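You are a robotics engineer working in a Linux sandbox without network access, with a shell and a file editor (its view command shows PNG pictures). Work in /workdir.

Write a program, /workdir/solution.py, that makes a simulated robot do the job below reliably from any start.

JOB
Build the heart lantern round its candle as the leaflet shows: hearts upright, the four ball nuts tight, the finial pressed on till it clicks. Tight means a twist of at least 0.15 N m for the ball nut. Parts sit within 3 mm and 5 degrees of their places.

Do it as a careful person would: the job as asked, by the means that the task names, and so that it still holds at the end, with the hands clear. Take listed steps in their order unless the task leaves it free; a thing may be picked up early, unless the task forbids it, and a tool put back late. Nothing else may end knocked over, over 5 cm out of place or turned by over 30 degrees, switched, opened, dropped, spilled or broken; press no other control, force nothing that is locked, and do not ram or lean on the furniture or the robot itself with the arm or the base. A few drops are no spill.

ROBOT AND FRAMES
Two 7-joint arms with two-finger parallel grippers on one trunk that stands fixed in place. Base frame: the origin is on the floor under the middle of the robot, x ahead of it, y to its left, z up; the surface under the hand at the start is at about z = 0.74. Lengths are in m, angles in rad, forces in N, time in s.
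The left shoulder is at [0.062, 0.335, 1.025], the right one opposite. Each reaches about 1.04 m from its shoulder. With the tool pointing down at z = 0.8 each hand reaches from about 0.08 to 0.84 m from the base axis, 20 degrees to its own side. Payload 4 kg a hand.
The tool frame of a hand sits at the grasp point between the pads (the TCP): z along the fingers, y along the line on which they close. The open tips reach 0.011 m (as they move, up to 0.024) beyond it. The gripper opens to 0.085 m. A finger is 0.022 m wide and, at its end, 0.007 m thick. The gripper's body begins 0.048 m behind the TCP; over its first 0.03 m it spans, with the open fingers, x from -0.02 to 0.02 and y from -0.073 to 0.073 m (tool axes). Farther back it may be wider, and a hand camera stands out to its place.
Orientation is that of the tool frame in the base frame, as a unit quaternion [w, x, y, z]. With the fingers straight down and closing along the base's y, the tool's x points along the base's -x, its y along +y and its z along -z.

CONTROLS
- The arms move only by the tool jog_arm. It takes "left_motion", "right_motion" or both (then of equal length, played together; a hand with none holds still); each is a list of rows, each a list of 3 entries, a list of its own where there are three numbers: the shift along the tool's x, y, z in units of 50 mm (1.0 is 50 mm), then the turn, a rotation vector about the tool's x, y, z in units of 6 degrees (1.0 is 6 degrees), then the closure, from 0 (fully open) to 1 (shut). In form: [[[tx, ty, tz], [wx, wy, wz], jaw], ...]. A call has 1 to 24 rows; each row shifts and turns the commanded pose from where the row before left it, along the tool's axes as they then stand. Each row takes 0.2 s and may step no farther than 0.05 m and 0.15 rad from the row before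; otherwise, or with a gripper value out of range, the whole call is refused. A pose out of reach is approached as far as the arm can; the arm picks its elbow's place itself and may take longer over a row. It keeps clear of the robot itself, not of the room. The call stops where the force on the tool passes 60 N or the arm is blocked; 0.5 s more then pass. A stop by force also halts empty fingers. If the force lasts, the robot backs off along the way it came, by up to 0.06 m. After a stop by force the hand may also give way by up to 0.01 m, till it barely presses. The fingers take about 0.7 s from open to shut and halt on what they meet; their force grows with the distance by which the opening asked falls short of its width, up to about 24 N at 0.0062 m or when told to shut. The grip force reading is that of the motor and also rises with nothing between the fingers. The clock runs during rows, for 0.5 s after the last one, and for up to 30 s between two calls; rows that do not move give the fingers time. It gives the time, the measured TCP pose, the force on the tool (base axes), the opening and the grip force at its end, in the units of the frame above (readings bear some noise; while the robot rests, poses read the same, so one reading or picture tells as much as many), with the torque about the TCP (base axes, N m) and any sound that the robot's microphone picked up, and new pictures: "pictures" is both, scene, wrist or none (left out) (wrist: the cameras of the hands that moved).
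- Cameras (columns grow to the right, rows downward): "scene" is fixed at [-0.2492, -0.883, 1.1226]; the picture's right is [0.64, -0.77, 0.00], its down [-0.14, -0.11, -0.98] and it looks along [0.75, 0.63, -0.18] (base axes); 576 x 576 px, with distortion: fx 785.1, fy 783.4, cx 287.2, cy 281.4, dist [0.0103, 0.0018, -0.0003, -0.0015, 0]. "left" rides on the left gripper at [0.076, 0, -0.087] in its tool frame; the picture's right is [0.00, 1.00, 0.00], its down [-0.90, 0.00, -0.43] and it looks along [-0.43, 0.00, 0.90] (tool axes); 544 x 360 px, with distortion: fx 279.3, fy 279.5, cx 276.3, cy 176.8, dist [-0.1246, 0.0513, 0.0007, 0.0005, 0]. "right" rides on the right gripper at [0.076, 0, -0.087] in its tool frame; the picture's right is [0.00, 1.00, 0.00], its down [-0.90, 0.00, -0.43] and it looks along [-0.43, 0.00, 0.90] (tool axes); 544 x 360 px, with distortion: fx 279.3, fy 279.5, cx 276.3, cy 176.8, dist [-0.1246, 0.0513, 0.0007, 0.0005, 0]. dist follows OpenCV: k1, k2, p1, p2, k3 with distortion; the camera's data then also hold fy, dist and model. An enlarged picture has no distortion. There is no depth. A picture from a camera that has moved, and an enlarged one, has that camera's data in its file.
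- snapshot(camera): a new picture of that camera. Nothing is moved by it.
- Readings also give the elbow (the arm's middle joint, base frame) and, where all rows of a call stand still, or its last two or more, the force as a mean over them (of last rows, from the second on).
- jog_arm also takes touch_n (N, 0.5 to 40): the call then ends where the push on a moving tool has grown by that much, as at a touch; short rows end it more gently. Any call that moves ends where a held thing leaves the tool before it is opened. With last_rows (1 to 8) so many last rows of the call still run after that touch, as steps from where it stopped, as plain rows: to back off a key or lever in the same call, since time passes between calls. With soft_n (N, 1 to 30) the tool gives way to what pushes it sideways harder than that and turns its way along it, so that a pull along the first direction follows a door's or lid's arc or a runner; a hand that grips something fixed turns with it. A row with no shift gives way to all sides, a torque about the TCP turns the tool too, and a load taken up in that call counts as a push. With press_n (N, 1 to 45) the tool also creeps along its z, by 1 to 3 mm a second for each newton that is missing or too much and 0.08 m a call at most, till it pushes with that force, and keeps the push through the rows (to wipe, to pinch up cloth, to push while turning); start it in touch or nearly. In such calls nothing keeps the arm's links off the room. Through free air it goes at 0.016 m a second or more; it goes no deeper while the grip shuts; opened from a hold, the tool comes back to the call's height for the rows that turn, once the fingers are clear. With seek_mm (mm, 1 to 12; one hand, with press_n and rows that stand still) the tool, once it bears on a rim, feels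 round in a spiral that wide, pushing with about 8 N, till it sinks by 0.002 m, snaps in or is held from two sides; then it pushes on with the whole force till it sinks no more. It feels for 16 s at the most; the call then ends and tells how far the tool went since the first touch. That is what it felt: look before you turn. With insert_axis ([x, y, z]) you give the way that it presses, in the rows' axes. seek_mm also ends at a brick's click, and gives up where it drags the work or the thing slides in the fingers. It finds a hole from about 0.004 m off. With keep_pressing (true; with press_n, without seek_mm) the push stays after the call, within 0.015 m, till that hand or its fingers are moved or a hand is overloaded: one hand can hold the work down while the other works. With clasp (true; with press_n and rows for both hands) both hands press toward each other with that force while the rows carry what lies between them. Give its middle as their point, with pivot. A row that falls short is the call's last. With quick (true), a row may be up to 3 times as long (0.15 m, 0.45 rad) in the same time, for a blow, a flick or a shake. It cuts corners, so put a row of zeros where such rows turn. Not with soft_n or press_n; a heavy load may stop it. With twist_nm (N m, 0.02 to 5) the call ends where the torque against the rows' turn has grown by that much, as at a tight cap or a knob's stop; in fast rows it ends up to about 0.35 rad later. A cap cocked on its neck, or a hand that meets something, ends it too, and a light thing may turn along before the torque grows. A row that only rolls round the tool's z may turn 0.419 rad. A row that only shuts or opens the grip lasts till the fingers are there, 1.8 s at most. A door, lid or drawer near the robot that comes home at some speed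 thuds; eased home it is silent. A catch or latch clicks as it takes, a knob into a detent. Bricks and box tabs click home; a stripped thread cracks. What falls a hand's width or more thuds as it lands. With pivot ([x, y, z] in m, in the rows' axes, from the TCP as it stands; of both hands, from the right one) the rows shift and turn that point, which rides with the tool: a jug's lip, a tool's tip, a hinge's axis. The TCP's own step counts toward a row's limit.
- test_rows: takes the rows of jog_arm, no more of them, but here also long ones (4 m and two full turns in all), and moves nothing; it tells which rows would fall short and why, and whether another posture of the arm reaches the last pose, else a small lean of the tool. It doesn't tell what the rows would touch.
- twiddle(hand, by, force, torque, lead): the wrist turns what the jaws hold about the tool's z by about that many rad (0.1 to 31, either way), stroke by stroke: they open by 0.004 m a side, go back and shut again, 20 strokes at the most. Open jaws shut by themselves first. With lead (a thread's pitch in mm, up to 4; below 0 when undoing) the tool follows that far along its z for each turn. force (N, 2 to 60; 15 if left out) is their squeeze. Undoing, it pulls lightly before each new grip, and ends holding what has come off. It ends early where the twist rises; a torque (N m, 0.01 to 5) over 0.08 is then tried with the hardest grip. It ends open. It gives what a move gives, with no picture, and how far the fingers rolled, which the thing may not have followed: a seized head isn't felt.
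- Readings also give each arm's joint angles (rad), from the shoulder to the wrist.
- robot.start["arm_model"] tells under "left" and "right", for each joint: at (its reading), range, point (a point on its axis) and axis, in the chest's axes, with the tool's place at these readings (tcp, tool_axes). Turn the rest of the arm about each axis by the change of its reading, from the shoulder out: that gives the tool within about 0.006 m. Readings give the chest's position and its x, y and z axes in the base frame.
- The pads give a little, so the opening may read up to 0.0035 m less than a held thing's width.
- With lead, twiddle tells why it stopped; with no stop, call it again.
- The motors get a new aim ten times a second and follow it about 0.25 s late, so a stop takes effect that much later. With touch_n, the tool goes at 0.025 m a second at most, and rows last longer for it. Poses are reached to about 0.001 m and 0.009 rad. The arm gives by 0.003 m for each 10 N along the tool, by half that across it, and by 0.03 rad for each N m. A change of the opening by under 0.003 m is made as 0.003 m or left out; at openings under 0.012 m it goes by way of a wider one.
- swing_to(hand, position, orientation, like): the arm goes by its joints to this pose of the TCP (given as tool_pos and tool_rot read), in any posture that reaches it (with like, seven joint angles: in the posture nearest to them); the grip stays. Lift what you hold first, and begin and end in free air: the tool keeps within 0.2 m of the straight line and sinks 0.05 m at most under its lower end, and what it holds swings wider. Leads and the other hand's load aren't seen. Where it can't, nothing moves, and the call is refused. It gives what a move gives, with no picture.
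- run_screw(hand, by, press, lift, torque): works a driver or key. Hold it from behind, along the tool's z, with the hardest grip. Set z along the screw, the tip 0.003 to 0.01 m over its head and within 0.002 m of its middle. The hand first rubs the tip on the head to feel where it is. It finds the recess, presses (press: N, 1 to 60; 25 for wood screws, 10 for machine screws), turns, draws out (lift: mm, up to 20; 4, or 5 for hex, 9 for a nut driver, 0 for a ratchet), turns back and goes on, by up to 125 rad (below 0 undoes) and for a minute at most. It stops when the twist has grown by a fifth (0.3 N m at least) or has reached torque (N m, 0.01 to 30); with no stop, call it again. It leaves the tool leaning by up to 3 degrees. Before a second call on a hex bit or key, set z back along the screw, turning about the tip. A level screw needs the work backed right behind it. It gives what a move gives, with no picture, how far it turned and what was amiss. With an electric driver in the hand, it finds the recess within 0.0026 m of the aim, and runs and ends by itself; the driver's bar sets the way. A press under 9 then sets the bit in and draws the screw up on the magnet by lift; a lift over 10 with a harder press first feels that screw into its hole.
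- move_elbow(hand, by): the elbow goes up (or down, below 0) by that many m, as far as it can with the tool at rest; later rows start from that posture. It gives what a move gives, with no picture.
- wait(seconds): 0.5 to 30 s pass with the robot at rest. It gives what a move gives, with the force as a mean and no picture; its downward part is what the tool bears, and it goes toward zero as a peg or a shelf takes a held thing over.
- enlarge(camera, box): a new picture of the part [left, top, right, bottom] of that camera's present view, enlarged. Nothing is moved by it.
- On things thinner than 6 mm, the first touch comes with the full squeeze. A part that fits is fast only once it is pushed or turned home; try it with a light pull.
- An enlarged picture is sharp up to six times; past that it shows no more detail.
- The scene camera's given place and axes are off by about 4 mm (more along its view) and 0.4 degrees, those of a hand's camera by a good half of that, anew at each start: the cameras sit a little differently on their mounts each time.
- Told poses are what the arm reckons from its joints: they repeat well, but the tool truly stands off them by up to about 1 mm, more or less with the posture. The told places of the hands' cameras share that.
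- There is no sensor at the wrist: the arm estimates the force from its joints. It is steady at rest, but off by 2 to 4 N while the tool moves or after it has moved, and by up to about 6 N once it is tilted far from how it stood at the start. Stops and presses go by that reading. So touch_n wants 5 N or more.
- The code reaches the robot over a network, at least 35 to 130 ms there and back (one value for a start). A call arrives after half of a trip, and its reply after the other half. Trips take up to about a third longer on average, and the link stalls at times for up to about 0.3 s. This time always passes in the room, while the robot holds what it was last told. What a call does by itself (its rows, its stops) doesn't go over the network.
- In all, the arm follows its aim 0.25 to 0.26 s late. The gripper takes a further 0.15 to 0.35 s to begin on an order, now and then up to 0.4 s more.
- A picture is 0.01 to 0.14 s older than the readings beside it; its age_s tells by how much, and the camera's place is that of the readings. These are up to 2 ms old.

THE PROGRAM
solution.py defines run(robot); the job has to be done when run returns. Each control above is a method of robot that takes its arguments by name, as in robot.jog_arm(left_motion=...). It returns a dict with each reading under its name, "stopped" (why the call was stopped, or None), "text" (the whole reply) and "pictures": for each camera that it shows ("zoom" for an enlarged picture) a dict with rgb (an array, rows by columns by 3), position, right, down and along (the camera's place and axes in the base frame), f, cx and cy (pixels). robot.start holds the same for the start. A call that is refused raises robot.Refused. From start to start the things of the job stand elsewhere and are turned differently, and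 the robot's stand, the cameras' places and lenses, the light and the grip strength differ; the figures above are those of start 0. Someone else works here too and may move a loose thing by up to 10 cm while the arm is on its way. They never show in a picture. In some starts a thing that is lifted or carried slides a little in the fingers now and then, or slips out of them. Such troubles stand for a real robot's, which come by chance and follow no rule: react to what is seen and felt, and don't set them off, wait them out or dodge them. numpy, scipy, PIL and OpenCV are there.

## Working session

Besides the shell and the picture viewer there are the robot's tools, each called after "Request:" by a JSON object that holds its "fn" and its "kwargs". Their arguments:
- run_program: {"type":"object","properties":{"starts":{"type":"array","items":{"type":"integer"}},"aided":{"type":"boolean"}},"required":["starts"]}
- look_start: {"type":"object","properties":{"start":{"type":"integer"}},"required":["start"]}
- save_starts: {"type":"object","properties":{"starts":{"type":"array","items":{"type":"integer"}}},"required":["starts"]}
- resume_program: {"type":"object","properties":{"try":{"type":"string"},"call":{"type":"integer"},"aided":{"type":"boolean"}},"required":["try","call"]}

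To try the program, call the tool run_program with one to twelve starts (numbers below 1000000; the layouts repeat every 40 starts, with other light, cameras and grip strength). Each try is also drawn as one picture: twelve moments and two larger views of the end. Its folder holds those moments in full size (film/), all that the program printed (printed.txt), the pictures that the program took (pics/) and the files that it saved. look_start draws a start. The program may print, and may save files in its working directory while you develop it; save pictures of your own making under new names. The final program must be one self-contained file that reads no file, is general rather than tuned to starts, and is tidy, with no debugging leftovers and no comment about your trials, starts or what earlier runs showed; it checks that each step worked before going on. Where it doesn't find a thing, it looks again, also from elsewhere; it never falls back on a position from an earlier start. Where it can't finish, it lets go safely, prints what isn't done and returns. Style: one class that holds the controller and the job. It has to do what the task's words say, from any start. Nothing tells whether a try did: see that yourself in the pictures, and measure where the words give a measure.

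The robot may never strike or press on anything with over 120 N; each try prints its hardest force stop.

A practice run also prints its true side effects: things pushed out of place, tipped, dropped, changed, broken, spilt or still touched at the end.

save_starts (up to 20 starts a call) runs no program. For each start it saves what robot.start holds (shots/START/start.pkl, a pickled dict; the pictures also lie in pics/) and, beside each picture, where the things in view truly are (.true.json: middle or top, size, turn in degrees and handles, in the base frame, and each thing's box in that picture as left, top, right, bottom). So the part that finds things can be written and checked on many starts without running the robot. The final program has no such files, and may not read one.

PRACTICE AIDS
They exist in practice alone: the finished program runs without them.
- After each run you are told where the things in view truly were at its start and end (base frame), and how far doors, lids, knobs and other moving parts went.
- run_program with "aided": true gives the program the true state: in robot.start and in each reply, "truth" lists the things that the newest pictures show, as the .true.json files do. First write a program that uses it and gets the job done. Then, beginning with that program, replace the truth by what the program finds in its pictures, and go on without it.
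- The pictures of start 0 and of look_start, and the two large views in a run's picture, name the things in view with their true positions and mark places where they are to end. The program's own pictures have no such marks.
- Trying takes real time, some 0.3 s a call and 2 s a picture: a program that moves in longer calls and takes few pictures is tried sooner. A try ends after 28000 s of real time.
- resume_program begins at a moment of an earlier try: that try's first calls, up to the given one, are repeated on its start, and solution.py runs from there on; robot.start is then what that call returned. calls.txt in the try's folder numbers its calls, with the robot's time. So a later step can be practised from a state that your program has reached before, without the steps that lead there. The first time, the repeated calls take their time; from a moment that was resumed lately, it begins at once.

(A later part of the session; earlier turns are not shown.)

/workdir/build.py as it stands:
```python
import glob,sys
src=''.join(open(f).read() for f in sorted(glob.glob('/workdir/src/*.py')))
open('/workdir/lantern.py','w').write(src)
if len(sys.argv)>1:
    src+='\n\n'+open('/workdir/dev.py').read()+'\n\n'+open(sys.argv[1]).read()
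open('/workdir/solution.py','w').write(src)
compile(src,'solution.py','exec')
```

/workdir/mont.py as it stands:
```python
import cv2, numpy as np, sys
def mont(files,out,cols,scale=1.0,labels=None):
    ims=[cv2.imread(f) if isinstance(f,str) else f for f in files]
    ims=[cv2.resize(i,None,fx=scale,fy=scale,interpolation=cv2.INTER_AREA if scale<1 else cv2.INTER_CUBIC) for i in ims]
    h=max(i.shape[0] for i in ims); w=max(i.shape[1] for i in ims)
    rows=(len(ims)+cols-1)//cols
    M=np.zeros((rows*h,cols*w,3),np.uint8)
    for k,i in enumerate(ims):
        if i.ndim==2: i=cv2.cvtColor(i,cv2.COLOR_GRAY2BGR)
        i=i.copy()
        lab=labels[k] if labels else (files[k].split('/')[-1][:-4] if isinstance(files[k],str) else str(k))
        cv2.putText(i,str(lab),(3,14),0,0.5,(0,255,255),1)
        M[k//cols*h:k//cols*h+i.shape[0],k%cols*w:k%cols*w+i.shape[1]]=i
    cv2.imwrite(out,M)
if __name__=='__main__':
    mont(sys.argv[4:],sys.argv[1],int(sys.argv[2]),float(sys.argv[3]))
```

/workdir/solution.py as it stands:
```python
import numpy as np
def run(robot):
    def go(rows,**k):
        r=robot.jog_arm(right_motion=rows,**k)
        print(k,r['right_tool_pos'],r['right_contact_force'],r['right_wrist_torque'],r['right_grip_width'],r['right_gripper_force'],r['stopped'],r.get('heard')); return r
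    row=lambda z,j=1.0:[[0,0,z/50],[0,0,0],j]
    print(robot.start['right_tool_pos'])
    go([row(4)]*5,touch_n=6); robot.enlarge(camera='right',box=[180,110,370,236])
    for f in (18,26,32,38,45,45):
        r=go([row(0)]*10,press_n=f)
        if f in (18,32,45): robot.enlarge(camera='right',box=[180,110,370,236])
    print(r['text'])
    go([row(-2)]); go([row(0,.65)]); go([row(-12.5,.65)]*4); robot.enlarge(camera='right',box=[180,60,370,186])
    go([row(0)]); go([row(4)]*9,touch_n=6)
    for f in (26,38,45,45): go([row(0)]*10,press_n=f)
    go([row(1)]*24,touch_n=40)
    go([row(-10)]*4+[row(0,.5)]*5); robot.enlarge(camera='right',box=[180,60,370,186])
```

```bash
cd /workdir && cat src/80_top.py; wc -l src/*.py
```

```text
    # ------------------------------------------------------------ the nuts

    def round_views(self, nut):
        """Three tool poses round a nut from which the left hand sees it."""
        place = nut.pose[:3, 3] + 0.07 * UP
        way = place - self.shoulder["left"]
        return [downward(place, np.arctan2(way[1], way[0]) + np.pi + swing) for swing in (-2.1, 0, 2.1)]

    def find_hole(self, views, middles):
        """The direction in which a nut's hole faces, or None if none of the pictures shows it."""
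        ways, sums, counts = ball(1000, 1500), 0, 0
        rings = np.array([[disc(radius, 9, count=8) @ align(UP, way).T for radius in (1.6, 5.2)] for way in ways])
        for view, middle in zip(views, middles):
            sight = view.eye[:3, 3] - middle
            facing = ways @ sight > 0.3 * np.linalg.norm(sight)
            pixels = self.project(view, middle + rings)
            red = map_coordinates(self.layers(view, "any")[0], pixels.T[::-1], order=1, mode="nearest").T
            sums += facing * (1 - red[:, 0].mean(1) / np.maximum(np.quantile(red[:, 1], 0.2, axis=1), 1))
            counts += facing
        darkness = sums / np.maximum(counts, 1) + 0.03 * counts
        return ways[darkness.argmax()] if darkness.max() > 0.42 else None

    def examine(self, nut):
        """Looks at a nut from three sides and notes how it lies."""
        poses = self.round_views(nut)
        room = self.clearance(poses, self.body(0.04), [nut])
        if room < 0.02 or not all(self.reaches("left", pose) for pose in poses):
            self.put_aside(nut)
        self.use("left")
        self.jaw["left"], views, middles = 1 - 0.04 / OPENING, [], []
        for pose in self.round_views(nut):
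            self.approach("left", pose)
            if not views:
                self.spot("left", nut, 0.028)
            views.append(self.spot("left", nut, 0.006))
            middles.append(nut.pose[:3, 3])
        hole, middle = self.find_hole(views, middles), np.mean(middles, 0)
        lie = STANCES["nut"] if hole is None else frame(yaw=np.arctan2(hole[1], hole[0])) @ tipped(np.arccos(-hole[2]))
        nut.pose = frame([*middle[:2], self.surface(middle)]) @ lie

    def stand_up(self, nut):
        """Brings a nut to stand on its flat. It falls onto it from under 35 degrees, and else rolls hole up."""
        for _ in range(10):
            self.examine(nut)
            tilt = tilt_of(nut.pose)
            if tilt < DEG:
                return
            step = min(tilt, 102 * DEG) if tilt < 133 * DEG else tilt - 112 * DEG
            hold = (frame(rotation=turn([0, tilt, 0])) @ downward([0, 0, 0], np.pi, -0.56 * step)
                    @ frame([0.0009 * step, 0, 0.0037 - tip_reach(0.024)]))
            self.turn_over(nut, tipped(tilt), raised(tipped(tilt - step), 0.002), [hold])
        raise Stuck("a nut couldn't be stood on its flat")

    def twist(self, hand, by, torque):
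        """Turns the nut between the fingers; gives how far, and whether the twist rose to the torque."""
        reply = self.call("twiddle", hand=hand, by=by, force=15, torque=torque, lead=1.0)
        self.aim[hand], self.jaw[hand] = self.tool(hand), 1 - self.width(hand) / OPENING
        return reply.get("fingers rolled", 0), "rose to the torque" in (reply["stopped"] or "")

    def find_stud(self, hand, seat):
        """Where the nut's middle has to go, from a close picture of its stud."""
        pose = raised(self.one("base").pose @ seat, -0.009)
        view = self.look_at(hand, apply(pose, OUTLINES["stud"][0][0][0]))
        pose, share = self.fit([view], OUTLINES["stud"], pose, (2, 2, 0, 0, 0, 0), reach=0.003)
        if share < 0.45:
            raise Trouble("a stud isn't where it should be")
        return apply(pose, 0.009 * UP)

    def set_on_stud(self, hand, seat):
        """Sets the held nut on the end of its stud; gives the nut's pose once it is run down."""
        base, nut = self.one("base"), self.held[hand]
        goal = min((base.pose @ seat @ frame(yaw=yaw) for yaw in ALL_ROUND),
                   key=lambda goal: abs(self.posture(hand, goal @ inverse(nut.grip))[6] + 1.2))
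        for _ in range(4):
            self.carry(hand, raised(goal, 0.033))
            self.spot(hand, self.landmark())
            goal[:3, 3] = self.find_stud(hand, seat)
            home = self.steer(hand, goal, self.line_up(hand, goal, 0.033), (0.018, 0.013, 0.01), 0.0005)
            self.feel(hand, raised(home, -0.003), 5)
            pose = self.inspect(hand)
            if apart(pose, goal) < 0.0025 and 0.002 < (pose - goal)[2, 3] < 0.01:
                return frame([*pose[:2, 3], goal[2, 3]])
            self.move(hand, raised(home, 0.02), step=0.005)
        raise Trouble("a nut couldn't be set on its stud")

    def run_down(self, hand, nut, goal):
        """Turns a nut till it bears on the roof; the hand is set on it afresh between the spells of turning."""
        turned = 0
        for by in (6, 13, 13, 8, 4, 4, 4, 4):
            rolled, rose = self.twist(hand, by, 0.06)
            turned, self.held[hand] = turned + rolled, None
            if rose and turned > 25:
                return self.release(hand, 0.04)
            rest = max(0.0058 - turned * MM / (2 * np.pi), 0)
            if self.width(hand) < 0.02:
                self.release(hand, 0.04)
                nut.pose = raised(goal, rest)
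                self.spot(hand, nut, 0.004)
            hold = pinch(0.009, 0.024, yaw_of(self.tool(hand)) + np.pi, 0)
            self.move(hand, raised(goal @ hold, rest / 2), step=0.006)
        self.release(hand, 0.04)
        raise Stuck("a nut didn't run down its stud")

    def fit_nut(self, corner):
        """Runs the nearest loose nut down the stud at a corner."""
        base, hand = self.one("base"), "left"
        nut = min((nut for nut in self.all("nut") if not nut.built), key=lambda nut: apart(nut.pose, base.pose))
        seat = frame([*np.array(CORNERS[corner]) * MM, 0.165])
        self.stand_up(nut)
        self.stage(nut, STANCES["nut"], NUT_HOLDS, 0.33)
        self.take(hand, nut, [base.pose @ seat @ frame(yaw=yaw) for yaw in ALL_ROUND], NUT_HOLDS)
        self.run_down(hand, nut, self.set_on_stud(hand, seat))
        self.build_in(nut, seat)

    def tighten(self, corner):
        """Tightens a nut while the other hand holds the lantern by the opposite one."""
        nut, opposite = self.seated("nut", corner), self.seated("nut", corner - 2)
        hand = "left" if nut.pose[1, 3] > opposite.pose[1, 3] else "right"
        helper, outward = OTHER[hand], np.pi / 2 if hand == "left" else -np.pi / 2
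        self.use(helper)
        self.grasp(helper, opposite, [opposite.pose], [pinch(0.009, 0.024, outward + swing, 25 * DEG)
                                                       for swing in (0, -0.3, 0.3)])
        self.grasp(hand, nut, [nut.pose], NUT_HOLDS)
        tight = any(self.twist(hand, 1.5, torque)[1] for torque in (0.22, 0.22, 0.19, 0.17))
        self.release(hand)
        self.release(helper)
        if not tight:
            raise Trouble("a nut didn't come tight")

    # ------------------------------------------------------------ the finial

    def meeting(self, thing, holds):
        """A pose for a thing, low over the table, at which both hands have reach and room for their holds."""
        across = holds[1][:3, 2] - holds[0][:3, 2]
        level, options = align(across, [0, 1, 0]), []
        for y, z, roll, pitch in product(span(0.24, 0.06), (0.84, 0.88, 0.93, 1.0, 1.06), (-0.17, 0, 0.17), ALL_ROUND):
            pose = frame(rotation=turn([roll, 0, 0]) @ turn([0, pitch, 0]) @ level)
            pose[:3, 3] = [max(self.front + 0.13, 0.52), y, z] - apply(pose, holds[1][:3, 3])
            tools = [pose @ hold for hold in holds]
            if max(tool[2, 2] for tool in tools) < 0.1 and all(map(self.reaches, HANDS, tools)):
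                options.append((2 * z + 0.2 * abs(roll) + sum(tool[2, 2] for tool in tools) / 4
                                + sum(map(self.strain, HANDS, tools)), pose))
        for _, pose in sorted(options, key=lambda option: option[0]):
            if (self.clearance([pose], skin(thing.kind), [thing]) > 0.02
                    and not any(self.cramp(thing, pose, hold) for hold in holds)):
                return pose
        raise Stuck(f"there is no room to hand over the {thing.kind}")

    def hand_over(self, finial):
        """The left hand takes the finial by its lobes and offers its faces to the right hand."""
        giver = frame(rotation=STANCES["finial"][:3, :3].T) @ pinch(0.008, 0.035, -np.pi / 2, 0)
        taker = FACE_HOLDS[0]
        place = self.meeting(finial, (giver, taker))
        self.stage(finial, STANCES["finial"], [giver])
        self.take("left", finial, [place], [giver])
        self.carry("left", place)
        pose = self.inspect("left", more=[(FINIAL, "any", 0)]) @ frame([0, 0.001, 0]) @ taker
        self.jaw["right"] = 1 - 0.028 / OPENING
        self.travel("right", pose @ frame(-0.04 * UP))
        if self.feel("right", pose) > 0.003 or abs(self.set_jaw("right", 0) - 0.013) > 0.003:
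            self.release("right", 0.028)
            raise Trouble("the finial couldn't be handed over")
        grip = inverse(self.tool("right")) @ self.tool("left") @ finial.grip
        self.release("left")
        finial.grip, self.held["right"] = frame(grip[:3, 3] * [1, 0, 1], taker[:3, :3].T), finial

    def fit_finial(self):
        """Sets the finial in the roof, its heart along the red panels, and presses till it clicks."""
        base, finial = self.one("base"), self.one("finial")
        seats = [frame([0, 0, 0.211], yaw=yaw) for yaw in QUARTERS[1::2]]
        hand = "left" if pegged("finial", finial.pose) else "right"
        if hand == "left" and self.held[hand] is not finial:
            self.take(hand, finial, [base.pose @ seat for seat in seats])
        elif self.held[hand] is not finial:
            self.hand_over(finial)
        self.use(hand)
        seat = min(seats, key=lambda seat: self.strain(hand, base.pose @ seat @ inverse(finial.grip)))
        self.sounds = ""
        self.insert(hand, seat, 0.01, 6)
        for force in (18, 26, 32, 38, 45, 45):
            self.follow(hand, [self.aim[hand]], rest=9, press_n=force)
            if clicked := "snap" in self.sounds or "click" in self.sounds:
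                break
        self.move(hand, raised(self.aim[hand], 0.002))
        self.release(hand, 0.03)
        if not clicked:
            raise Stuck("the finial didn't click")
   232 src/10_head.py
   191 src/20_kit.py
   279 src/30_motion.py
   246 src/40_vision.py
   294 src/50_find.py
   215 src/60_handle.py
   243 src/70_job.py
   143 src/75_panel.py
   188 src/80_top.py
    76 src/90_run.py
  2107 total
```

```bash
cd /workdir && python3 build.py >/dev/null; python3 mont.py v/m.png 4 0.7 runs/059_start419/pics/*.png; sed -n 625,680p runs/058_start419/calls.txt | cut -c1-220
```

```text
625 1815.3 s jog_arm
626 1817.6 s jog_arm
627 1819.0 s jog_arm
628 1820.2 s jog_arm
629 1821.7 s jog_arm
630 1823.5 s jog_arm
631 1827.8 s jog_arm
632 1829.5 s jog_arm
633 1834.3 s jog_arm
634 1835.5 s jog_arm
635 1835.7 s enlarge
636 1836.2 s enlarge
637 1837.5 s jog_arm
638 1837.7 s enlarge
639 1839.5 s jog_arm
640 1841.5 s jog_arm
641 1844.1 s jog_arm
642 1846.7 s jog_arm
643 1849.4 s jog_arm
644 1852.0 s jog_arm
645 1854.6 s jog_arm
646 1857.3 s jog_arm
647 1858.1 s jog_arm
648 1860.4 s jog_arm
649 1862.0 s jog_arm
650 1863.6 s jog_arm
651 1867.1 s jog_arm
```

View /workdir/v/m.png

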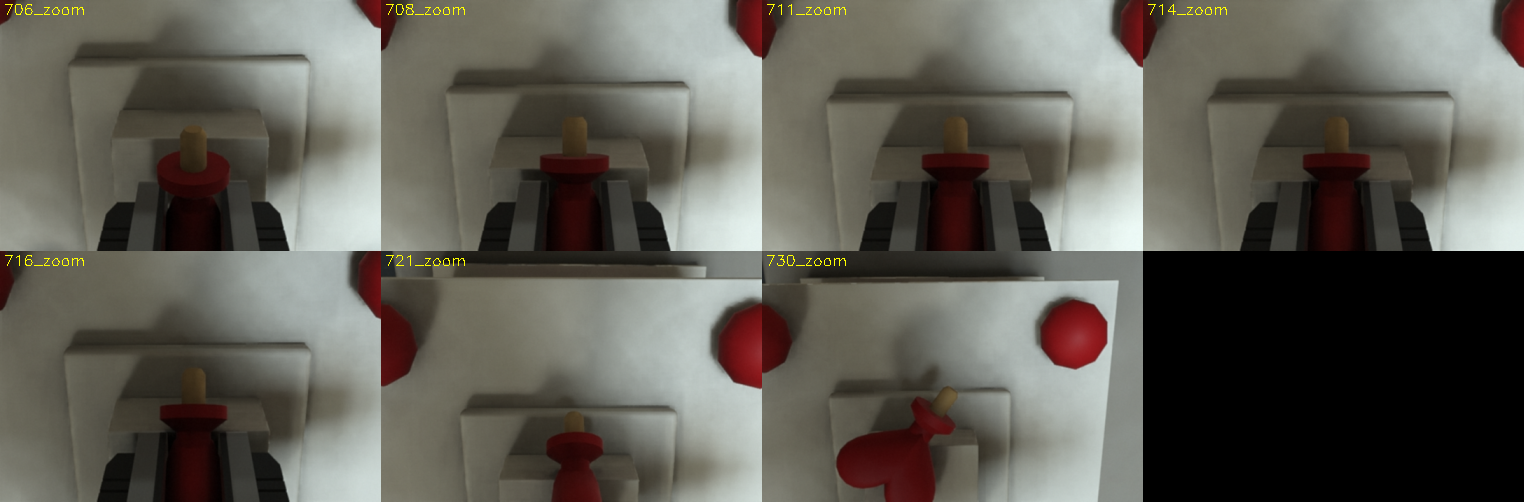

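```bash
cd /workdir && cat src/60_handle.py src/70_job.py
```

```text
    # ------------------------------------------------------------ taking and putting

    def holds(self, thing):
        """The tool poses, in the thing's frame, with which it may be taken."""
        level = frame(rotation=thing.pose[:3, :3].T)
        if thing.kind == "base":
            return [frame(yaw=side) @ downward([0, 0.0486, 0.028], yaw) for side in QUARTERS for yaw in (0, np.pi)]
        if thing.kind == "cup" and tilt_of(thing.pose) > 40 * DEG:
            return [frame(0.0145 * UP, yaw=roll) @ frame(rotation=turn([-angle, 0, 0])) @ downward(0.015 * UP, yaw)
                    for angle, roll, yaw in product(ALL_ROUND[3:13], ALL_ROUND, QUARTERS[1::2])]
        if thing.kind in ("post", "candle") and tilt_of(thing.pose) > 40 * DEG:
            shifts = np.array([0, 0.35, -0.35, 0.7, -0.7]) * LYING[thing.kind][1] * MM
            return [frame(yaw=roll * DEG) @ backed(across(thing.kind, shift, yaw, lean * DEG), abs(roll) * 0.35 * MM)
                    for shift, yaw, lean, roll in product(shifts, QUARTERS[1::2], (0, -12, 12, -24, -36), (0, -14, 14))]
        if thing.kind in PANELS:
            return [frame(0.015 * UP, turn([lean * DEG, 0, 0])) @ downward(height * UP, yaw)
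                    for height in (0.1, 0.107) for yaw in (0, np.pi) for lean in sorted(range(-8, 9), key=abs)]
        if thing.kind == "nut":
            height = 0.009 if tilt_of(thing.pose) < 10 * DEG else 0.011
            return [level @ pinch(height, 0.024, yaw, lean * DEG) @ frame([aside, 0, -abs(aside * np.sin(lean * DEG))])
                    for lean in (0, -6, 6, -12, 12, -18, -24, -30, -40) for aside in (0, 0.005, -0.005)
                    for yaw in ALL_ROUND if abs(lean) < 15 or aside <= 0]
        if pegged(thing.kind, thing.pose):
            return FACE_HOLDS
        if thing.kind == "finial":
            return [frame(middle * UP) @ level @ pinch(0.008, width, yaw_of(thing.pose) + yaw + flip, lean * DEG)
                    for middle, width, yaw in FINIAL_WAYS for flip in (0, np.pi) for lean in range(30, -43, -6)]
        height, yaws, leans = {"cup": (0.037, ALL_ROUND, (0, -6, -12)), "candle": (0.066, ALL_ROUND, (0, -6, -12, -18)),
                               "post": (0.14, QUARTERS, (0, -3, -6, -9)), "roof": (0.038, QUARTERS, (0,))}[thing.kind]
        return [downward([0, 0, height], yaw, lean * DEG) for yaw in yaws for lean in leans]

    def cramp(self, thing, pose, hold):
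        """How short of room the open hand is on its way to a hold on a thing at this pose."""
        body, tool = self.body(opening(thing.kind, hold)), pose @ hold
        room = self.clearance([backed(tool, way) for way in (0.008, 0.03, 0.06)], body, [thing], 0.008)
        touching = room < MM or self.clearance([raised(tool, MM)], body, [thing], 0.003) < 0.002
        return np.inf if touching else 60 * (0.008 - room)

    def effort(self, hand, thing, pose, holds):
        """How awkward the easiest of these holds is, on a thing at this pose."""
        least = np.inf
        for strain, k in sorted((self.strain(hand, pose @ hold), k) for k, hold in enumerate(holds)
                                if self.reaches(hand, pose @ hold) and self.reaches(hand, raised(pose @ hold, 0.05))):
            if strain < least:
                least = min(least, strain + self.cramp(thing, pose, holds[k]))
        return least

    def plan(self, hand, thing, goals, holds=None):
        """The best way to take a thing so that it can be put at one of the goals: (merit, hold, goal)."""
        best, middle = (-np.inf, None, None), thing.pose @ frame(skin(thing.kind).mean(0))
        for hold in holds or self.holds(thing):
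            pose, grip = thing.pose @ hold, settled(thing.kind, hold)
            if not (self.reaches(hand, pose) and self.reaches(hand, self.lifted(thing, pose))):
                continue
            merit = (-self.strain(hand, pose) - 2 * (np.pi - tilt_of(pose)) - 3 * apart(pose, middle)
                     - 50 * abs(girth(thing.kind, hold) - 0.035) * (thing.kind == "finial"))
            if merit < best[0]:
                continue
            merit -= self.cramp(thing, thing.pose, hold)
            for strain, k in sorted((self.strain(hand, goal @ grip), k) for k, goal in enumerate(goals)
                                    if self.reaches(hand, raised(goal @ grip, 0.02))):
                if merit - strain > best[0] and (total := merit - strain - self.cramp(thing, goals[k], grip)) > best[0]:
                    best = (total, hold, goals[k])
        return best

    @staticmethod
    def lifted(thing, pose):
        """The tool pose at which a thing is free of what it stood in."""
        if thing.kind in PANELS:
            return backed(pose, 0.03)
        return raised(pose, 0.016 if thing.kind == "post" else 0.012)

    def settle(self, hand, pose):
        if gap(self.aim[hand], pose)[0] < 0.006 and gap(self.aim[hand], pose)[1] < 5 * DEG:
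            self.move(hand, pose, rest=1)
        else:
            self.travel(hand, pose)

    def feel(self, hand, goal, force=8.0):
        """Moves straight toward the goal till something is touched; gives the distance left."""
        self.move(hand, goal, step=0.005, touch_n=force)
        return np.linalg.norm(self.tool(hand)[:3, 3] - goal[:3, 3])

    def grasp(self, hand, thing, goals, holds=None):
        """Finds the thing, comes down on it and shuts the fingers; gives the goal that suits the grip."""
        holds = holds or self.holds(thing)
        for _ in range(4):
            _, hold, goal = self.plan(hand, thing, goals, holds)
            if hold is None:
                raise Trouble(f"there is no room or reach to take the {thing.kind}")
            width, spread, before = girth(thing.kind, hold), opening(thing.kind, hold), thing.pose
            over = -apply(inverse(hold), skin(thing.kind))[:, 2].min()
            self.jaw[hand] = 1 - spread / OPENING
            aside = frame([0, 0.03 * (thing.kind in PANELS), 0])
            self.settle(hand, backed(thing.pose @ hold, max(over + 0.035, 0.06)) @ aside)
            self.spot(hand, thing)
            if apart(before, thing.pose) > 0.005:
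                continue
            pose = thing.pose @ hold
            self.follow(hand, [self.leaned(hand, backed(pose, max(over + way, 0.025))) for way in (0.034, 0.028)])
            if self.feel(hand, pose) < 0.003 and abs(self.set_jaw(hand, 0) - width + 0.0015) < 0.003:
                thing.grip = inverse(settled(thing.kind, inverse(thing.pose) @ self.tool(hand)))
                self.held[hand] = thing
                return goal
            self.release(hand, spread)
            holds = [other for other in holds if gap(other, hold)[1] > 20 * DEG] or holds
        raise Trouble(f"the {thing.kind} couldn't be taken")

    def release(self, hand, spread=None):
        """Opens the fingers and draws the hand back."""
        self.set_jaw(hand, spread or opening(self.held[hand].kind, inverse(self.held[hand].grip)))
        self.held[hand] = None
        self.follow(hand, [self.leaned(hand, backed(self.aim[hand], way)) for way in np.linspace(0.01, 0.05, 4)])

    def take(self, hand, thing, goals, holds=None):
        """Grasps a thing and draws it from where it stands; gives the goal that suits the grip."""
        self.use(hand)
        goal = self.grasp(hand, thing, goals, holds)
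        thing.on = None
        self.move(hand, self.lifted(thing, self.aim[hand]), step=0.006)
        return goal

    def carry(self, hand, pose):
        """Brings the held thing to a pose."""
        self.settle(hand, pose @ inverse(self.held[hand].grip))

    def sight(self, hand, slides=None, more=()):
        """How the held thing lies in the fingers, in which it may have slid or swung: (grip, share seen)."""
        thing, cell = self.held[hand], 0.6 * MM
        outlines = [*(PANEL_ENDS[np.sign(thing.grip[0, 0])] if thing.kind in PANELS else OUTLINES[thing.kind]), *more]
        cloud = np.vstack([cloud for clouds, _, _ in outlines for cloud in clouds])
        view, covers = self.look_at(hand, apply(self.tool(hand) @ thing.grip, cloud), 0.012), self.obstacles()
        swing, shift, sink = slides or SLIDES.get(thing.kind, (9, 2.4, 20))
        swings = span(swing * DEG, 1.2 * DEG)
        poses = [view.tool @ frame(rotation=turn([0, angle, 0])) @ thing.grip for angle in swings]
        aside, down = lattice(span(shift * MM, cell), np.arange(-5, sink * MM / cell) * cell).T
        shifts = np.outer(aside, view.tool[:3, 0]) - np.outer(down, UP)
        scores = (self.match([view], outlines, poses, shifts, cell, covers)
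                  - np.outer(abs(swings), 0.7 + 300 * abs(down) * (sink < 30))
                  - 25 * abs(aside) / shift - 50 * abs(down) / sink)
        k, j = np.unravel_index(scores.argmax(), scores.shape)
        play = (shift, 0.7, 2, *np.multiply((0.7, 2, 0.7), swing > 0))
        still, slid = (self.fit([view], outlines, start, play, view.tool, 0.002, covers)
                       for start in (view.tool @ thing.grip, frame(shifts[j]) @ poses[k]))
        pose, share = still if still[1] > slid[1] - 0.03 else slid
        return inverse(view.tool) @ pose, share

    def inspect(self, hand, **options):
        """Notes how the held thing lies in the fingers; gives its pose."""
        thing = self.held[hand]
        grip, share = self.sight(hand, **options)
        if share < (0.7 if thing.kind in PANELS else 0.4):
            raise Trouble(f"the {thing.kind} isn't seen in the fingers")
        thing.grip = grip
        return self.seen[hand] @ grip

    def set_down(self, hand, goal):
        """Stands the held thing on a surface."""
        thing = self.held[hand]
        self.carry(hand, raised(goal, 0.02))
        self.feel(hand, raised(goal, -0.006) @ inverse(thing.grip), 5)
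        thing.pose = goal
        self.release(hand)

    def line_up(self, hand, goal, height):
        """Turns the held thing, so high over the goal, as the goal asks; gives the aim that brings it there."""
        thing = self.held[hand]
        for _ in range(3):
            pose = self.inspect(hand)
            if gap(pose, goal)[1] < 0.7 * DEG:
                break
            self.move(hand, raised(goal, height) @ inverse(thing.grip), step=0.005, rest=1)
        lever = pose[:3, 3] - (pose @ inverse(thing.grip))[:3, 3]
        return frame(goal[:3, 3] - lever, self.aim[hand][:3, :3])

    def steer(self, hand, goal, home, heights, tolerance):
        """Lowers the held thing through these heights till a picture has it right over the goal;
        gives the aim that takes it from there to the goal."""
        for _ in range(4):
            self.follow(hand, [raised(home, height) for height in heights], rest=1)
            miss = apply(inverse(goal), (self.look(hand).tool @ self.held[hand].grip)[:3, 3])
            home = raised(self.aim[hand], -miss[2])
            if (abs(miss[:2]) < tolerance).all():
                break
            home = frame(goal[:3, :2] @ -miss[:2] * 0.7) @ home
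        return home

    def insert(self, hand, seat, depth, force):
        """Pushes the held thing into its seat (a pose in the base's frame), which is so deep."""
        thing, base = self.held[hand], self.one("base")
        for harder in (0, 1, 3, 6):
            self.carry(hand, raised(base.pose @ seat, depth + 0.025))
            if thing.kind != "roof":
                self.spot(hand, self.landmark())
            home = self.line_up(hand, base.pose @ seat, depth + 0.025)
            self.move(hand, raised(home, depth + 0.004), step=0.005)
            self.feel(hand, raised(home, -0.002 if thing.kind == "post" else -0.006), force + harder)
            if thing.kind == "finial" and self.tool(hand)[2, 3] > home[2, 3] + 0.003:
                self.follow(hand, [self.aim[hand]], rest=2, press_n=10, seek_mm=4)
            if self.tool(hand)[2, 3] < home[2, 3] + 0.003:
                self.build_in(thing, seat)
                return
            self.move(hand, raised(home, depth + 0.025), step=0.006)
        raise Trouble(f"the {thing.kind} didn't go into its seat")

    def seated(self, kind, corner):
        """The post or nut at a corner of the lantern."""
        return min((thing for thing in self.all(kind) if thing.built),
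                   key=lambda thing: np.linalg.norm(thing.seat[:2, 3] / MM - CORNERS[corner]))

    def build_in(self, thing, seat):
        """Notes that a thing is part of the lantern, and by which step."""
        thing.on, thing.seat, thing.built = self.one("base"), seat, self.step
        thing.pose = thing.on.pose @ seat

    # ------------------------------------------------------------ making room

    def choose_site(self):
        """A place between the racks where both hands reach over the whole lantern."""
        racks = [(rack.pose, SOLIDS[rack.kind][0]) for rack in self.all("post rack", "panel rack")]

        def merit(site):
            rim = apply(site, filling(SOLIDS["base"][0]))
            room = min(distance(rim, *rack).min() for rack in racks)
            reach = min(self.slack(hand, downward(apply(site, [0.055, y, 0.29])))
                        for hand, y in (("left", -0.055), ("right", 0.055)))
            return 4 * min(room, 0.02) + min(reach, 0.02) - 0.05 * apart(site, self.one("base").pose)

        return max((frame([x, y, TABLE]) for x in max(self.front + 0.08, 0.49) + np.arange(8) * 0.01
                    for y in np.arange(-12, 13) * 0.01), key=merit)

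    def drag_path(self):
        """Poses of the base from where it is to the site."""
        start = self.one("base").pose
        return [frame(start[:3, 3] + part * (self.site - start)[:3, 3], yaw=(1 - part) * yaw_of(start))
                for part in np.linspace(0, 1, 12)]

    def crowding(self, points):
        """How far points lie inside the room that the base needs on its way and at the site."""
        solid = SOLIDS["base"][0]
        points = np.array(points) * [1, 1, 0] + (TABLE + 0.009) * UP
        way = np.min([distance(points, pose, solid) for pose in self.drag_path()], 0)
        return np.maximum(0.05 - way, 0.075 - distance(points, self.site, solid))

    def free_places(self, thing, hand):
        """Level places on a hand's side of the table, those with the most room round them first."""
        ys = np.arange(0.1, min(self.wall - 0.125, 0.44), 0.01) if hand == "left" else np.arange(-0.5, 0.1, 0.01)
        places = lattice(np.arange(self.front + 0.06, 0.72, 0.01), ys, [0])
        places[:, 2] = self.surface(places)
        level = np.all([self.surface(places + offset) == places[:, 2] for offset in disc(45, count=12)], 0)
        places = places[level & (self.crowding(places) < -0.02) & (places[:, 2] < TABLE + 0.02)]
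        for place in self.shunned:
            places = places[np.linalg.norm(places - place, axis=1) > 0.055]
        racks = self.all("post rack", "panel rack")
        room = np.min([distance(places + 0.01 * UP, other.pose, solid) for other in self.things
                       if not any(other is one for one in (thing, *racks)) for solid in SOLIDS[other.kind]], 0)
        merit = (np.minimum(room, 0.06) + 0.2 * np.minimum(room, 0.15) + places[:, 2]
                 - 0.08 * np.linalg.norm(abs(places[:, :2]) - [0.54, 0.27], axis=1)
                 - np.maximum(places[:, 0] - 0.65, 0))
        places = places[np.argsort(-merit)]
        while len(places):
            yield frame(places[0])
            places = places[np.linalg.norm(places - places[0], axis=1) > 0.055]

    def shift(self, thing, goals):
        """Moves a thing to one of the goals with the hand that suits it, or at least to their place, however turned."""
        middle = apply(goals[0], skin(thing.kind)).mean(0)
        turned = [frame(middle, yaw=yaw) @ frame(-middle) @ goals[0] for yaw in ALL_ROUND]
        for poses in (goals, [pose for pose in turned if self.roomy(thing, pose)]):
            merit, hand = max((self.plan(hand, thing, poses)[0] + 0.5 * (hand == "left"), hand)
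                              for hand in HANDS if not self.held[hand])
            if merit > -np.inf:
                return self.set_down(hand, self.take(hand, thing, poses))
        self.nudge(thing)
        raise Trouble(f"the fingers didn't get round the {thing.kind}")

    def roomy(self, thing, pose):
        return self.clearance([raised(pose, 0.012)], skin(thing.kind), [thing]) > 0.006

    def nudge(self, thing):
        """Pushes a thing that the fingers can't get round toward free ground, with the side of the shut fingers."""
        cloud, holds, body = apply(thing.pose, skin(thing.kind)), self.holds(thing), self.body(0)
        middle = np.r_[cloud.mean(0)[:2], self.surface(cloud.mean(0)) + 0.005 + tip_reach(0)]
        hand, options = self.free_hand(middle), []
        for yaw, length, flip in product(ALL_ROUND, (0.025, 0.05), (0, np.pi)):
            line = frame(middle, yaw=yaw)
            along, aside, _ = apply(inverse(line), cloud).T
            poses = [line @ downward([along[abs(aside) < 0.016].min() - 0.011 + way, 0, 0], flip)
                     for way in np.linspace(-0.008, length, 4)]
            half, end = (frame(part * length * line[:3, 0]) @ thing.pose for part in (0.5, 1))
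            if (poses[-1][0, 3] > min(self.front + 0.08, poses[0][0, 3]) and self.reaches(hand, poses[0])
                    and self.clearance(poses, body, [thing]) > 0.002 and self.roomy(thing, half)):
                cost = min(self.effort(hand, thing, end, holds), 3) + (not self.roomy(thing, end))
                options.append((cost + self.strain(hand, poses[0]), poses[0], poses[-1], end))
        if not options:
            raise Stuck(f"there is no room or reach to take the {thing.kind}")
        _, first, last, end = min(options, key=lambda option: option[0])
        self.jaw[hand] = 1.0
        self.travel(hand, raised(first, np.ptp(cloud[:, 2]) + 0.02))
        if self.feel(hand, first, 5) < 0.004:
            self.feel(hand, self.leaned(hand, last), 5)
        self.move(hand, self.leaned(hand, raised(self.aim[hand], 0.05)))
        thing.pose, thing.lost = end, True

    def put_aside(self, thing):
        """Moves a thing to free ground; what has fallen over is stood up there."""
        kind = thing.kind
        if kind not in LYING or tilt_of(thing.pose) < 40 * DEG:
            return self.shift(thing, self.spreads(thing, STANCES.get(kind, frame()), self.holds(thing)))
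        hold = across(kind, min(12, 0.35 * LYING[kind][1]) * MM, -np.pi / 2, -48 * DEG)
        if kind == "cup" and tilt_of(thing.pose) > 130 * DEG:
            self.turn_over(thing, lying(kind, -np.pi / 2), lying(kind), [end_for_end(kind, frame()) @ hold])
            self.recover(thing)
        self.turn_over(thing, lying(kind), frame(), [hold])

    def spreads(self, thing, stance, *choices, hand="left"):
        """Poses in this stance, on free ground, at which the hand has easy reach and room for a hold of each choice."""
        best = (np.inf, None)
        for _, place in zip(range(10), self.free_places(thing, hand)):
            poses = [place @ frame(yaw=yaw) @ stance for yaw in ALL_ROUND]
            costs = np.array([max(self.effort(hand, thing, pose, holds) for holds in choices)
                              if self.roomy(thing, pose) else np.inf for pose in poses])
            if costs.min() < best[0] - 0.03:
                best = (costs.min(), [pose for pose, cost in zip(poses, costs) if cost < costs.min() + 0.05])
            if best[0] < 0.08:
                break
        if best[1] is None:
            raise Stuck(f"there is no room to put down the {thing.kind}")
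        return best[1]

    def stage(self, thing, stance, holds, bearable=0.15):
        """Lays a thing so that the left hand can take it easily with one of the holds."""
        for _ in range(3):
            effort = self.effort("left", thing, thing.pose, holds)
            poses = effort > bearable and self.spreads(thing, stance, holds)
            if not poses or effort < self.effort("left", thing, poses[0], holds) + 0.15:
                return
            self.shift(thing, poses)

    def turn_over(self, thing, stance, new_stance, holds):
        """Takes a thing with the hand leaning one way, and sets it down with the hand leaning the other way."""
        self.stage(thing, stance, holds)
        self.set_down("left", self.take("left", thing, self.spreads(thing, new_stance, holds), holds))

    # ------------------------------------------------------------ the steps

    def place_base(self):
        """Slides the base to the site, with one finger in its recess."""
        base = self.one("base")
        self.site = self.choose_site()
        for thing in self.all("candle") + self.all("cup", "finial", "nut"):
            if self.crowding([thing.pose[:3, 3]])[0] > 0 and not pegged(thing.kind, thing.pose):
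                self.put_aside(thing)
        hand = max(HANDS, key=lambda hand: self.plan(hand, base, [self.site])[0])
        self.use(hand)
        self.grasp(hand, base, [self.site])
        self.follow(hand, [pose @ inverse(base.grip) for pose in self.drag_path()])
        pose = self.aim[hand] @ base.grip
        base.pose = frame([*pose[:2, 3], TABLE], yaw=yaw_of(pose))
        self.release(hand)
        self.spot(hand, base)
        if apart(base.pose, self.site) > 0.01 or abs(yaw_of(base.pose)) > 6 * DEG:
            raise Trouble("the base didn't slide to its site")
        base.built = self.step

    def fit_part(self, hand, thing, seats, depth, force):
        """Takes a thing, standing it up first if it has fallen over, and pushes it into one of the seats."""
        base = self.one("base")
        goals = [base.pose @ seat for seat in seats]
        loose = thing.kind in LYING and not thing.on and self.held[hand] is not thing
        if fallen(thing.kind, thing.pose) or loose and self.plan(hand, thing, goals)[1] is None:
            self.put_aside(thing)
            place = thing.pose[:3, 3]
            self.recover(thing)
            if fallen(thing.kind, thing.pose):
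                self.shunned.append(place)
                raise Trouble(f"the {thing.kind} fell over again")
        if self.held[hand] is not thing:
            thing.seat = inverse(base.pose) @ self.take(hand, thing, goals)
        self.insert(hand, thing.seat, depth, force)
        self.release(hand)

    def fit_cup(self):
        self.fit_part("left", self.one("cup"), [frame([0, 0, 0.005], yaw=yaw) for yaw in ALL_ROUND[::2]], 0.013, 10)

    def fit_candle(self):
        self.fit_part("left", self.one("candle"), [frame([0, 0, 0.009], yaw=yaw) for yaw in ALL_ROUND[::2]], 0.025, 10)

    def fit_post(self, corner):
        post = next(post for post in self.all("post") if not post.built)
        seat = frame([*np.array(CORNERS[corner]) * MM, 0.006], yaw=QUARTERS[corner])
        self.fit_part("left", post, [seat], 0.012, 8)

    def find_grooves(self, hand, side, seat):
        """Where a panel has to go, from close pictures of the two posts, taken with the panel a little aside."""
        base = self.one("base")
        goal = base.pose @ seat
        aside = 0.035 * np.sign(goal[:3, 1] @ (self.shoulder[hand] - goal[:3, 3]))
        self.carry(hand, goal @ frame([0, aside, 0.182], yaw=2 * DEG))
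        self.spot(hand, base)
        ends = []
        for corner, groove in ((side, [0.0065, 0, 0]), ((side + 1) % 4, [0, 0.0065, 0])):
            post = self.seated("post", corner)
            self.spot(hand, post, 0.005)
            ends.append(apply(post.pose, groove))
        way, yaw = ends[1] - ends[0], yaw_of(goal)
        return frame([*np.mean(ends, 0)[:2], goal[2, 3]], yaw=yaw + wrap(np.arctan2(way[1], way[0]) - yaw, np.pi))

    def enter_grooves(self, hand, goal):
        """Brings the panel's foot between the studs and a little way into the grooves; gives the aim that
        takes it home, or None if it caught on a post."""
        panel = self.held[hand]
        self.move(hand, raised(goal, 0.182) @ inverse(panel.grip), step=0.01, rest=1)
        home = self.steer(hand, goal, self.line_up(hand, goal, 0.182), (0.16, 0.15, 0.143, 0.139, 0.136),
                          (0.001, 0.0005))
        short = self.feel(hand, raised(home, 0.122), 6)
        grip, share = self.sight(hand)
        if short < 0.0025 and abs((grip - panel.grip)[0, 3]) < 0.006 and share > 0.55:
            return home
        self.move(hand, raised(home, 0.182), step=0.008)
        return None

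    def fit_panel(self, colour, side):
        """Slides a panel, its hearts upright, down the grooves of the two posts on one side."""
        base, panel = self.one("base"), next(panel for panel in self.all(colour + " panel") if not panel.built)
        seat = frame(yaw=QUARTERS[side]) @ frame([0, -0.055, 0.018])
        seats = [seat, seat @ frame(yaw=np.pi)] if colour == "red" else [seat]
        if not any(thing is panel for thing in self.held.values()):
            if fallen(panel.kind, panel.pose):
                self.lift_by_rim(panel)
            else:
                self.take("right", panel, [base.pose @ seat for seat in seats])
        hand = "left" if self.held["left"] is panel else "right"
        self.use(hand)
        while fallen(panel.kind, panel.pose):
            self.walk_round(hand)
        panel.seat = min(seats, key=lambda seat: self.strain(hand, base.pose @ seat @ inverse(panel.grip)))
        for _ in range(4):
            home = self.enter_grooves(hand, self.find_grooves(hand, side, panel.seat))
            if home is None:
                continue
            self.feel(hand, raised(home, -0.009), 10)
            if self.tool(hand)[2, 3] < home[2, 3] + 0.007:
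                self.build_in(panel, panel.seat)
                self.release(hand)
                return
            self.move(hand, raised(home, 0.182), step=0.008)
        raise Stuck(f"a {colour} panel didn't go into its grooves")

    def fit_roof(self):
        """The roof hides the lantern from the hand that holds it, so an empty hand looks first."""
        base, hand = self.one("base"), "left" if self.held["right"] else "right"
        self.use(hand)
        self.travel(hand, downward(apply(base.pose, [0.02, np.copysign(0.08, self.shoulder[hand][1]), 0.2]), np.pi))
        self.spot(hand, base)
        self.use("right")
        self.fit_part("right", self.one("roof"), [frame([0, 0, 0.148])], 0.015, 10)
```

```bash
cd /workdir && ls runs/058_start419/pics | tail -24 | tr '\n' ' '; python3 mont.py v/m.png 4 0.7 $(ls runs/058_start419/pics/*.png | tail -12); cat src/30_motion.py | sed -n 150,279p; cat src/90_run.py; grep -n "SLIDES\|FACE_HOLDS\|FINIAL" src/10_head.py src/20_kit.py
```

```text
620_zoom.json 620_zoom.png 626_zoom.json 626_zoom.png 629_zoom.json 629_zoom.png 642_zoom.json 642_zoom.png 648_zoom.json 648_zoom.png 650_zoom.json 650_zoom.png 664_zoom.json 664_zoom.png 678_zoom.json 678_zoom.png 687_zoom.json 687_zoom.png 699_zoom.json 699_zoom.png 700_zoom.json 700_zoom.png 702_zoom.json 702_zoom.png         first, change = split(start), split(goal) - split(start)
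        short = wrap(change[6])
        for roll in (short, short - np.copysign(2 * np.pi, short)):
            change[6] = roll
            count = int(max(np.linalg.norm(change[:3]) / step,
                            (np.linalg.norm(change[3:6]) + abs(roll)) / min(0.13, 6 * step))) + 1
            path = [frame(p[:3], turn(p[3:6]) @ turn(p[6] * UP) @ np.diag([1, -1, -1]))
                    for p in first + np.outer(np.arange(1, count + 1) / count, change)]
            wrist = [self.reading[hand + "_joint angles"][6]]
            wrist += [self.posture(hand, pose)[6] for pose in path]
            if abs(short) < 0.1 or abs(np.unwrap(wrist)[-1]) < np.pi:
                break
        return path

    def follow(self, hand, path, rest=0, **options):
        """Runs through the poses; gives the last reply."""
        rows, first = [], self.aim[hand]
        last = first
        for pose in list(path) + [path[-1]] * rest:
            change = inverse(last) @ pose
            shift, spin = change[:3, 3], turn_of(change)
            parts = int(max(np.linalg.norm(shift) / 0.0495, np.linalg.norm(spin) / 0.148)) + 1
            rows += [[(turn(-spin * k / parts) @ shift / parts / 0.05).tolist(),
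                      (spin / parts / (6 * DEG)).tolist(), self.jaw[hand]] for k in range(parts)]
            last = pose
        for row in range(0, len(rows), 24):
            reply = self.call("jog_arm", **{hand + "_motion": rows[row:row + 24]}, **options)
            if reply["stopped"]:
                break
        if reply["stopped"]:
            way = last[:3, 3] - first[:3, 3]
            last = blend(first, last, (self.tool(hand) - first)[:3, 3] @ way / max(way @ way, 1e-9))
        self.aim[hand] = self.tool(hand) if "press_n" in options else last
        self.aim.update({side: self.tool(side) for side in HANDS if not self.arrived(side, self.aim[side])})
        self.check_hold(hand, reply)
        return reply

    def arrived(self, hand, pose):
        shift, spin = gap(pose, self.tool(hand))
        return shift < 0.008 and spin < 3 * DEG

    def check_hold(self, hand, reply):
        """Notices when the held thing has slipped from the fingers."""
        thing = self.held[hand]
        gone = self.width(hand) < MM or "left the tool" in (reply["stopped"] or "")
        if thing and gone and self.jaw[hand] == 1 and not thing.built:
            thing.pose, thing.lost, self.held[hand] = self.aim[hand] @ thing.grip, True, None
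            raise Slip(f"the {thing.kind} slipped from the fingers")

    def move(self, hand, goal, step=0.03, rest=0, **options):
        return self.follow(hand, self.between(hand, self.aim[hand], goal, step), rest, **options)

    def route(self, hand, start, goal, body):
        """Poses from over the start to over the goal, off the wall and at the lowest height that clears everything."""
        for height in np.arange(max(start[2, 3], goal[2, 3]), 1.2, 0.02):
            over = [raised(pose, height - pose[2, 3]) for pose in (start, goal)]
            across = [self.leaned(hand, pose) for pose in over[:1] + self.between(hand, *over, 0.04)]
            across = [frame([0, min(0, self.wall - 0.02 - apply(pose, body)[:, 1].max()), 0]) @ pose for pose in across]
            low = apart(start, goal) > 0.04 and min(apply(pose, body)[:, 2].min() for pose in across) < TABLE + 0.115
            if not low and self.clearance(across, body) > 0.016:
                return over, across[1:]
        raise Trouble(f"there is no free way for the {hand} hand")

    def swing(self, hand, like):
        """Takes the arm to the posture nearest to these joint angles, with the tool at its place."""
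        aim = self.aim[hand]
        self.check_hold(hand, self.call(
            "swing_to", hand=hand, position=(aim[:3, 3] - self.bias[hand]).tolist(), like=like.tolist(),
            orientation=np.roll(Rotation.from_matrix(aim[:3, :3]).as_quat(), 1).tolist()))

    def raise_elbow(self, hand):
        """Rolling the tool swings the elbow out, toward the wall or the other arm. An arm that is wound
        round is unwound high over the table."""
        aim = self.aim[hand]
        usual = self.posture(hand, aim)
        wound = abs(usual - self.reading[hand + "_joint angles"])[[0, 2, 5]].max() > 1.7
        if wound and abs(usual[6]) < 2.6 and aim[2, 3] > 1.05:
            self.swing(hand, usual)
        aside = np.cross(self.stretch(hand, aim), UP)
        swung = abs((self.reading[hand + "_elbow"] - self.shoulder[hand]) @ aside) > 0.08 * np.linalg.norm(aside)
        if swung and usual[1] > 0.1:
            self.call("move_elbow", hand=hand, by=0.2)

    def tuck_elbow(self, path):
        """Swings the left elbow inward till it will stay clear of the wall along a path."""
        for _ in range(6):
            joints = np.array(self.reading["left_joint angles"])
            if self.elbow_room(joints, path) > 0.095:
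                return
            step = 0.35 * np.linalg.svd(self.kinematics("left", joints)[2])[2][-1]
            self.swing("left", min(joints + step, joints - step, key=lambda like: self.kinematics("left", like)[1][1]))

    def travel(self, hand, goal):
        """Up, across and down to the goal."""
        start, thing = self.aim[hand], self.held[hand]
        over, across = self.route(hand, start, goal, self.body(self.width(hand), thing))
        legs = [self.between(hand, start, over[0], 0.035), across, over[1:] + self.between(hand, over[1], goal, 0.03)]
        for k, leg in enumerate(legs):
            leg = [self.leaned(hand, pose) for pose in leg]
            if abs(leg[-1] - self.aim[hand]).max() < 1e-6:
                continue
            if k and hand == "left":
                self.tuck_elbow(leg)
            if self.follow(hand, leg, rest=1)["stopped"]:
                raise Trouble(f"the {hand} hand was stopped on its way")
            self.raise_elbow(hand)
        if not self.arrived(hand, self.leaned(hand, goal)):
            raise Trouble(f"the {hand} hand didn't get to its place")

    def approach(self, hand, pose):
        """Goes as near to a pose as the wall and the things under it allow."""
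        body = self.body(self.width(hand))
        pose = frame([0, min(0, self.wall - 0.025 - apply(pose, body)[:, 1].max()), 0]) @ pose
        while pose[2, 3] < 1.15 and self.clearance([self.leaned(hand, pose)], body) < 0.018:
            pose = raised(pose, 0.02)
        self.travel(hand, pose)

    def set_jaw(self, hand, width):
        """Opens or shuts the fingers; gives the opening that they come to."""
        self.jaw[hand] = float(np.clip(1 - width / OPENING, 0, 1))
        self.follow(hand, [self.aim[hand]])
        return self.width(hand)

    def use(self, hand):
        """Takes the other hand out of the way."""
        self.park(OTHER[hand])

    def park(self, hand):
        self.travel(hand, downward([0.45, 1.15 * self.shoulder[hand][1], 1.08], np.pi))


    # ------------------------------------------------------------ the whole job

    def steps(self):
        """The leaflet's steps that are still to do, in their order: name, method and arguments."""
        steps = [("finding the parts", self.survey), ("the base", self.place_base), ("the cup", self.fit_cup),
                 ("the candle", self.fit_candle),
                 *((f"post {k + 1}", self.fit_post, k) for k in range(4)),
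                 *((f"red panel {k + 1}", self.fit_panel, "red", 2 * k + 1) for k in range(2)),
                 *((f"pink panel {k + 1}", self.fit_panel, "pink", 2 * k) for k in range(2)),
                 ("the roof", self.fit_roof),
                 *((f"nut {k + 1}", self.fit_nut, k) for k in range(4)),
                 *((f"tightening nut {k + 1}", self.tighten, k) for k in range(4)),
                 ("the finial", self.fit_finial)]
        return [step for step in steps if step[0] not in self.done]

    def advance(self):
        self.step, method, *arguments = self.steps()[0]
        if not any(thing.built == self.step for thing in self.things):
            method(*arguments)
        self.done.append(self.step)

    def regroup(self):
        """After trouble: lets go of what is built in, puts small things back and finds what was lost."""
        for hand, thing in self.held.items():
            if thing and (thing.built or thing.kind == "base"):
                self.release(hand)
            elif thing and (thing.kind in ("cup", "candle", "nut")
                            or thing.kind in ("post", "finial") and tilt_of(thing.grip) < 150 * DEG):
                self.set_down(hand, thing.pose)
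        for thing in self.things:
            if thing.lost:
                self.recover(thing)

    def attempt(self, action):
        """Does something, afresh after each trouble; gives the last trouble if it can't be done."""
        patience, trouble = 10, None
        while patience > 0:
            try:
                if trouble:
                    self.regroup()
                return action()
            except Stuck as error:
                return error
            except (Trouble, self.robot.Refused) as error:
                patience, trouble = patience - (0.25 if isinstance(error, Slip) else 1), error
        return trouble

    def withdraw(self):
        """Puts down what the hands still hold and takes them clear."""
        for hand, thing in self.held.items():
            if thing and thing.built:
                self.release(hand)
            elif thing:
                self.use(hand)
                goal = thing.pose
                if not self.reaches(hand, goal @ inverse(thing.grip)):
                    goal = frame(rotation=(self.aim[hand] @ thing.grip)[:3, :3])
                    foot = apply(goal, skin(thing.kind))[:, 2].min()
                    goal = next(self.free_places(thing, hand)) @ raised(goal, -foot)
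                self.set_down(hand, goal)
        for hand in HANDS:
            self.park(hand)

    def build(self):
        while self.steps():
            if trouble := self.attempt(self.advance):
                print(f"Stopped because {trouble}. Not done: {', '.join(name for name, *_ in self.steps())}.")
                break
        else:
            print("The lantern is built.")
        self.attempt(self.withdraw)


def run(robot):
    LanternBuilder(robot).build()
src/20_kit.py:28:FINIAL = [LOBE, LOBE * [-1, 1, 1], np.vstack([disc(8, -30), disc(8, -27), disc(4, -24)]),
src/20_kit.py:54:    "finial": [(FINIAL, "red", 1)],
src/20_kit.py:74:FINIAL_WAYS = ((0, 0.035, np.pi / 2), (-0.0156, 0.047, 0), (-0.0285, 0.016, np.pi / 2))
src/20_kit.py:76:FACE_HOLDS = [downward(0.006 * UP, yaw) for yaw in (np.pi, 0)]
src/20_kit.py:98:SLIDES = {"nut": (0, 3, 6), "red panel": (13, 1.2, 38), "pink panel": (13, 1.2, 38)}
```

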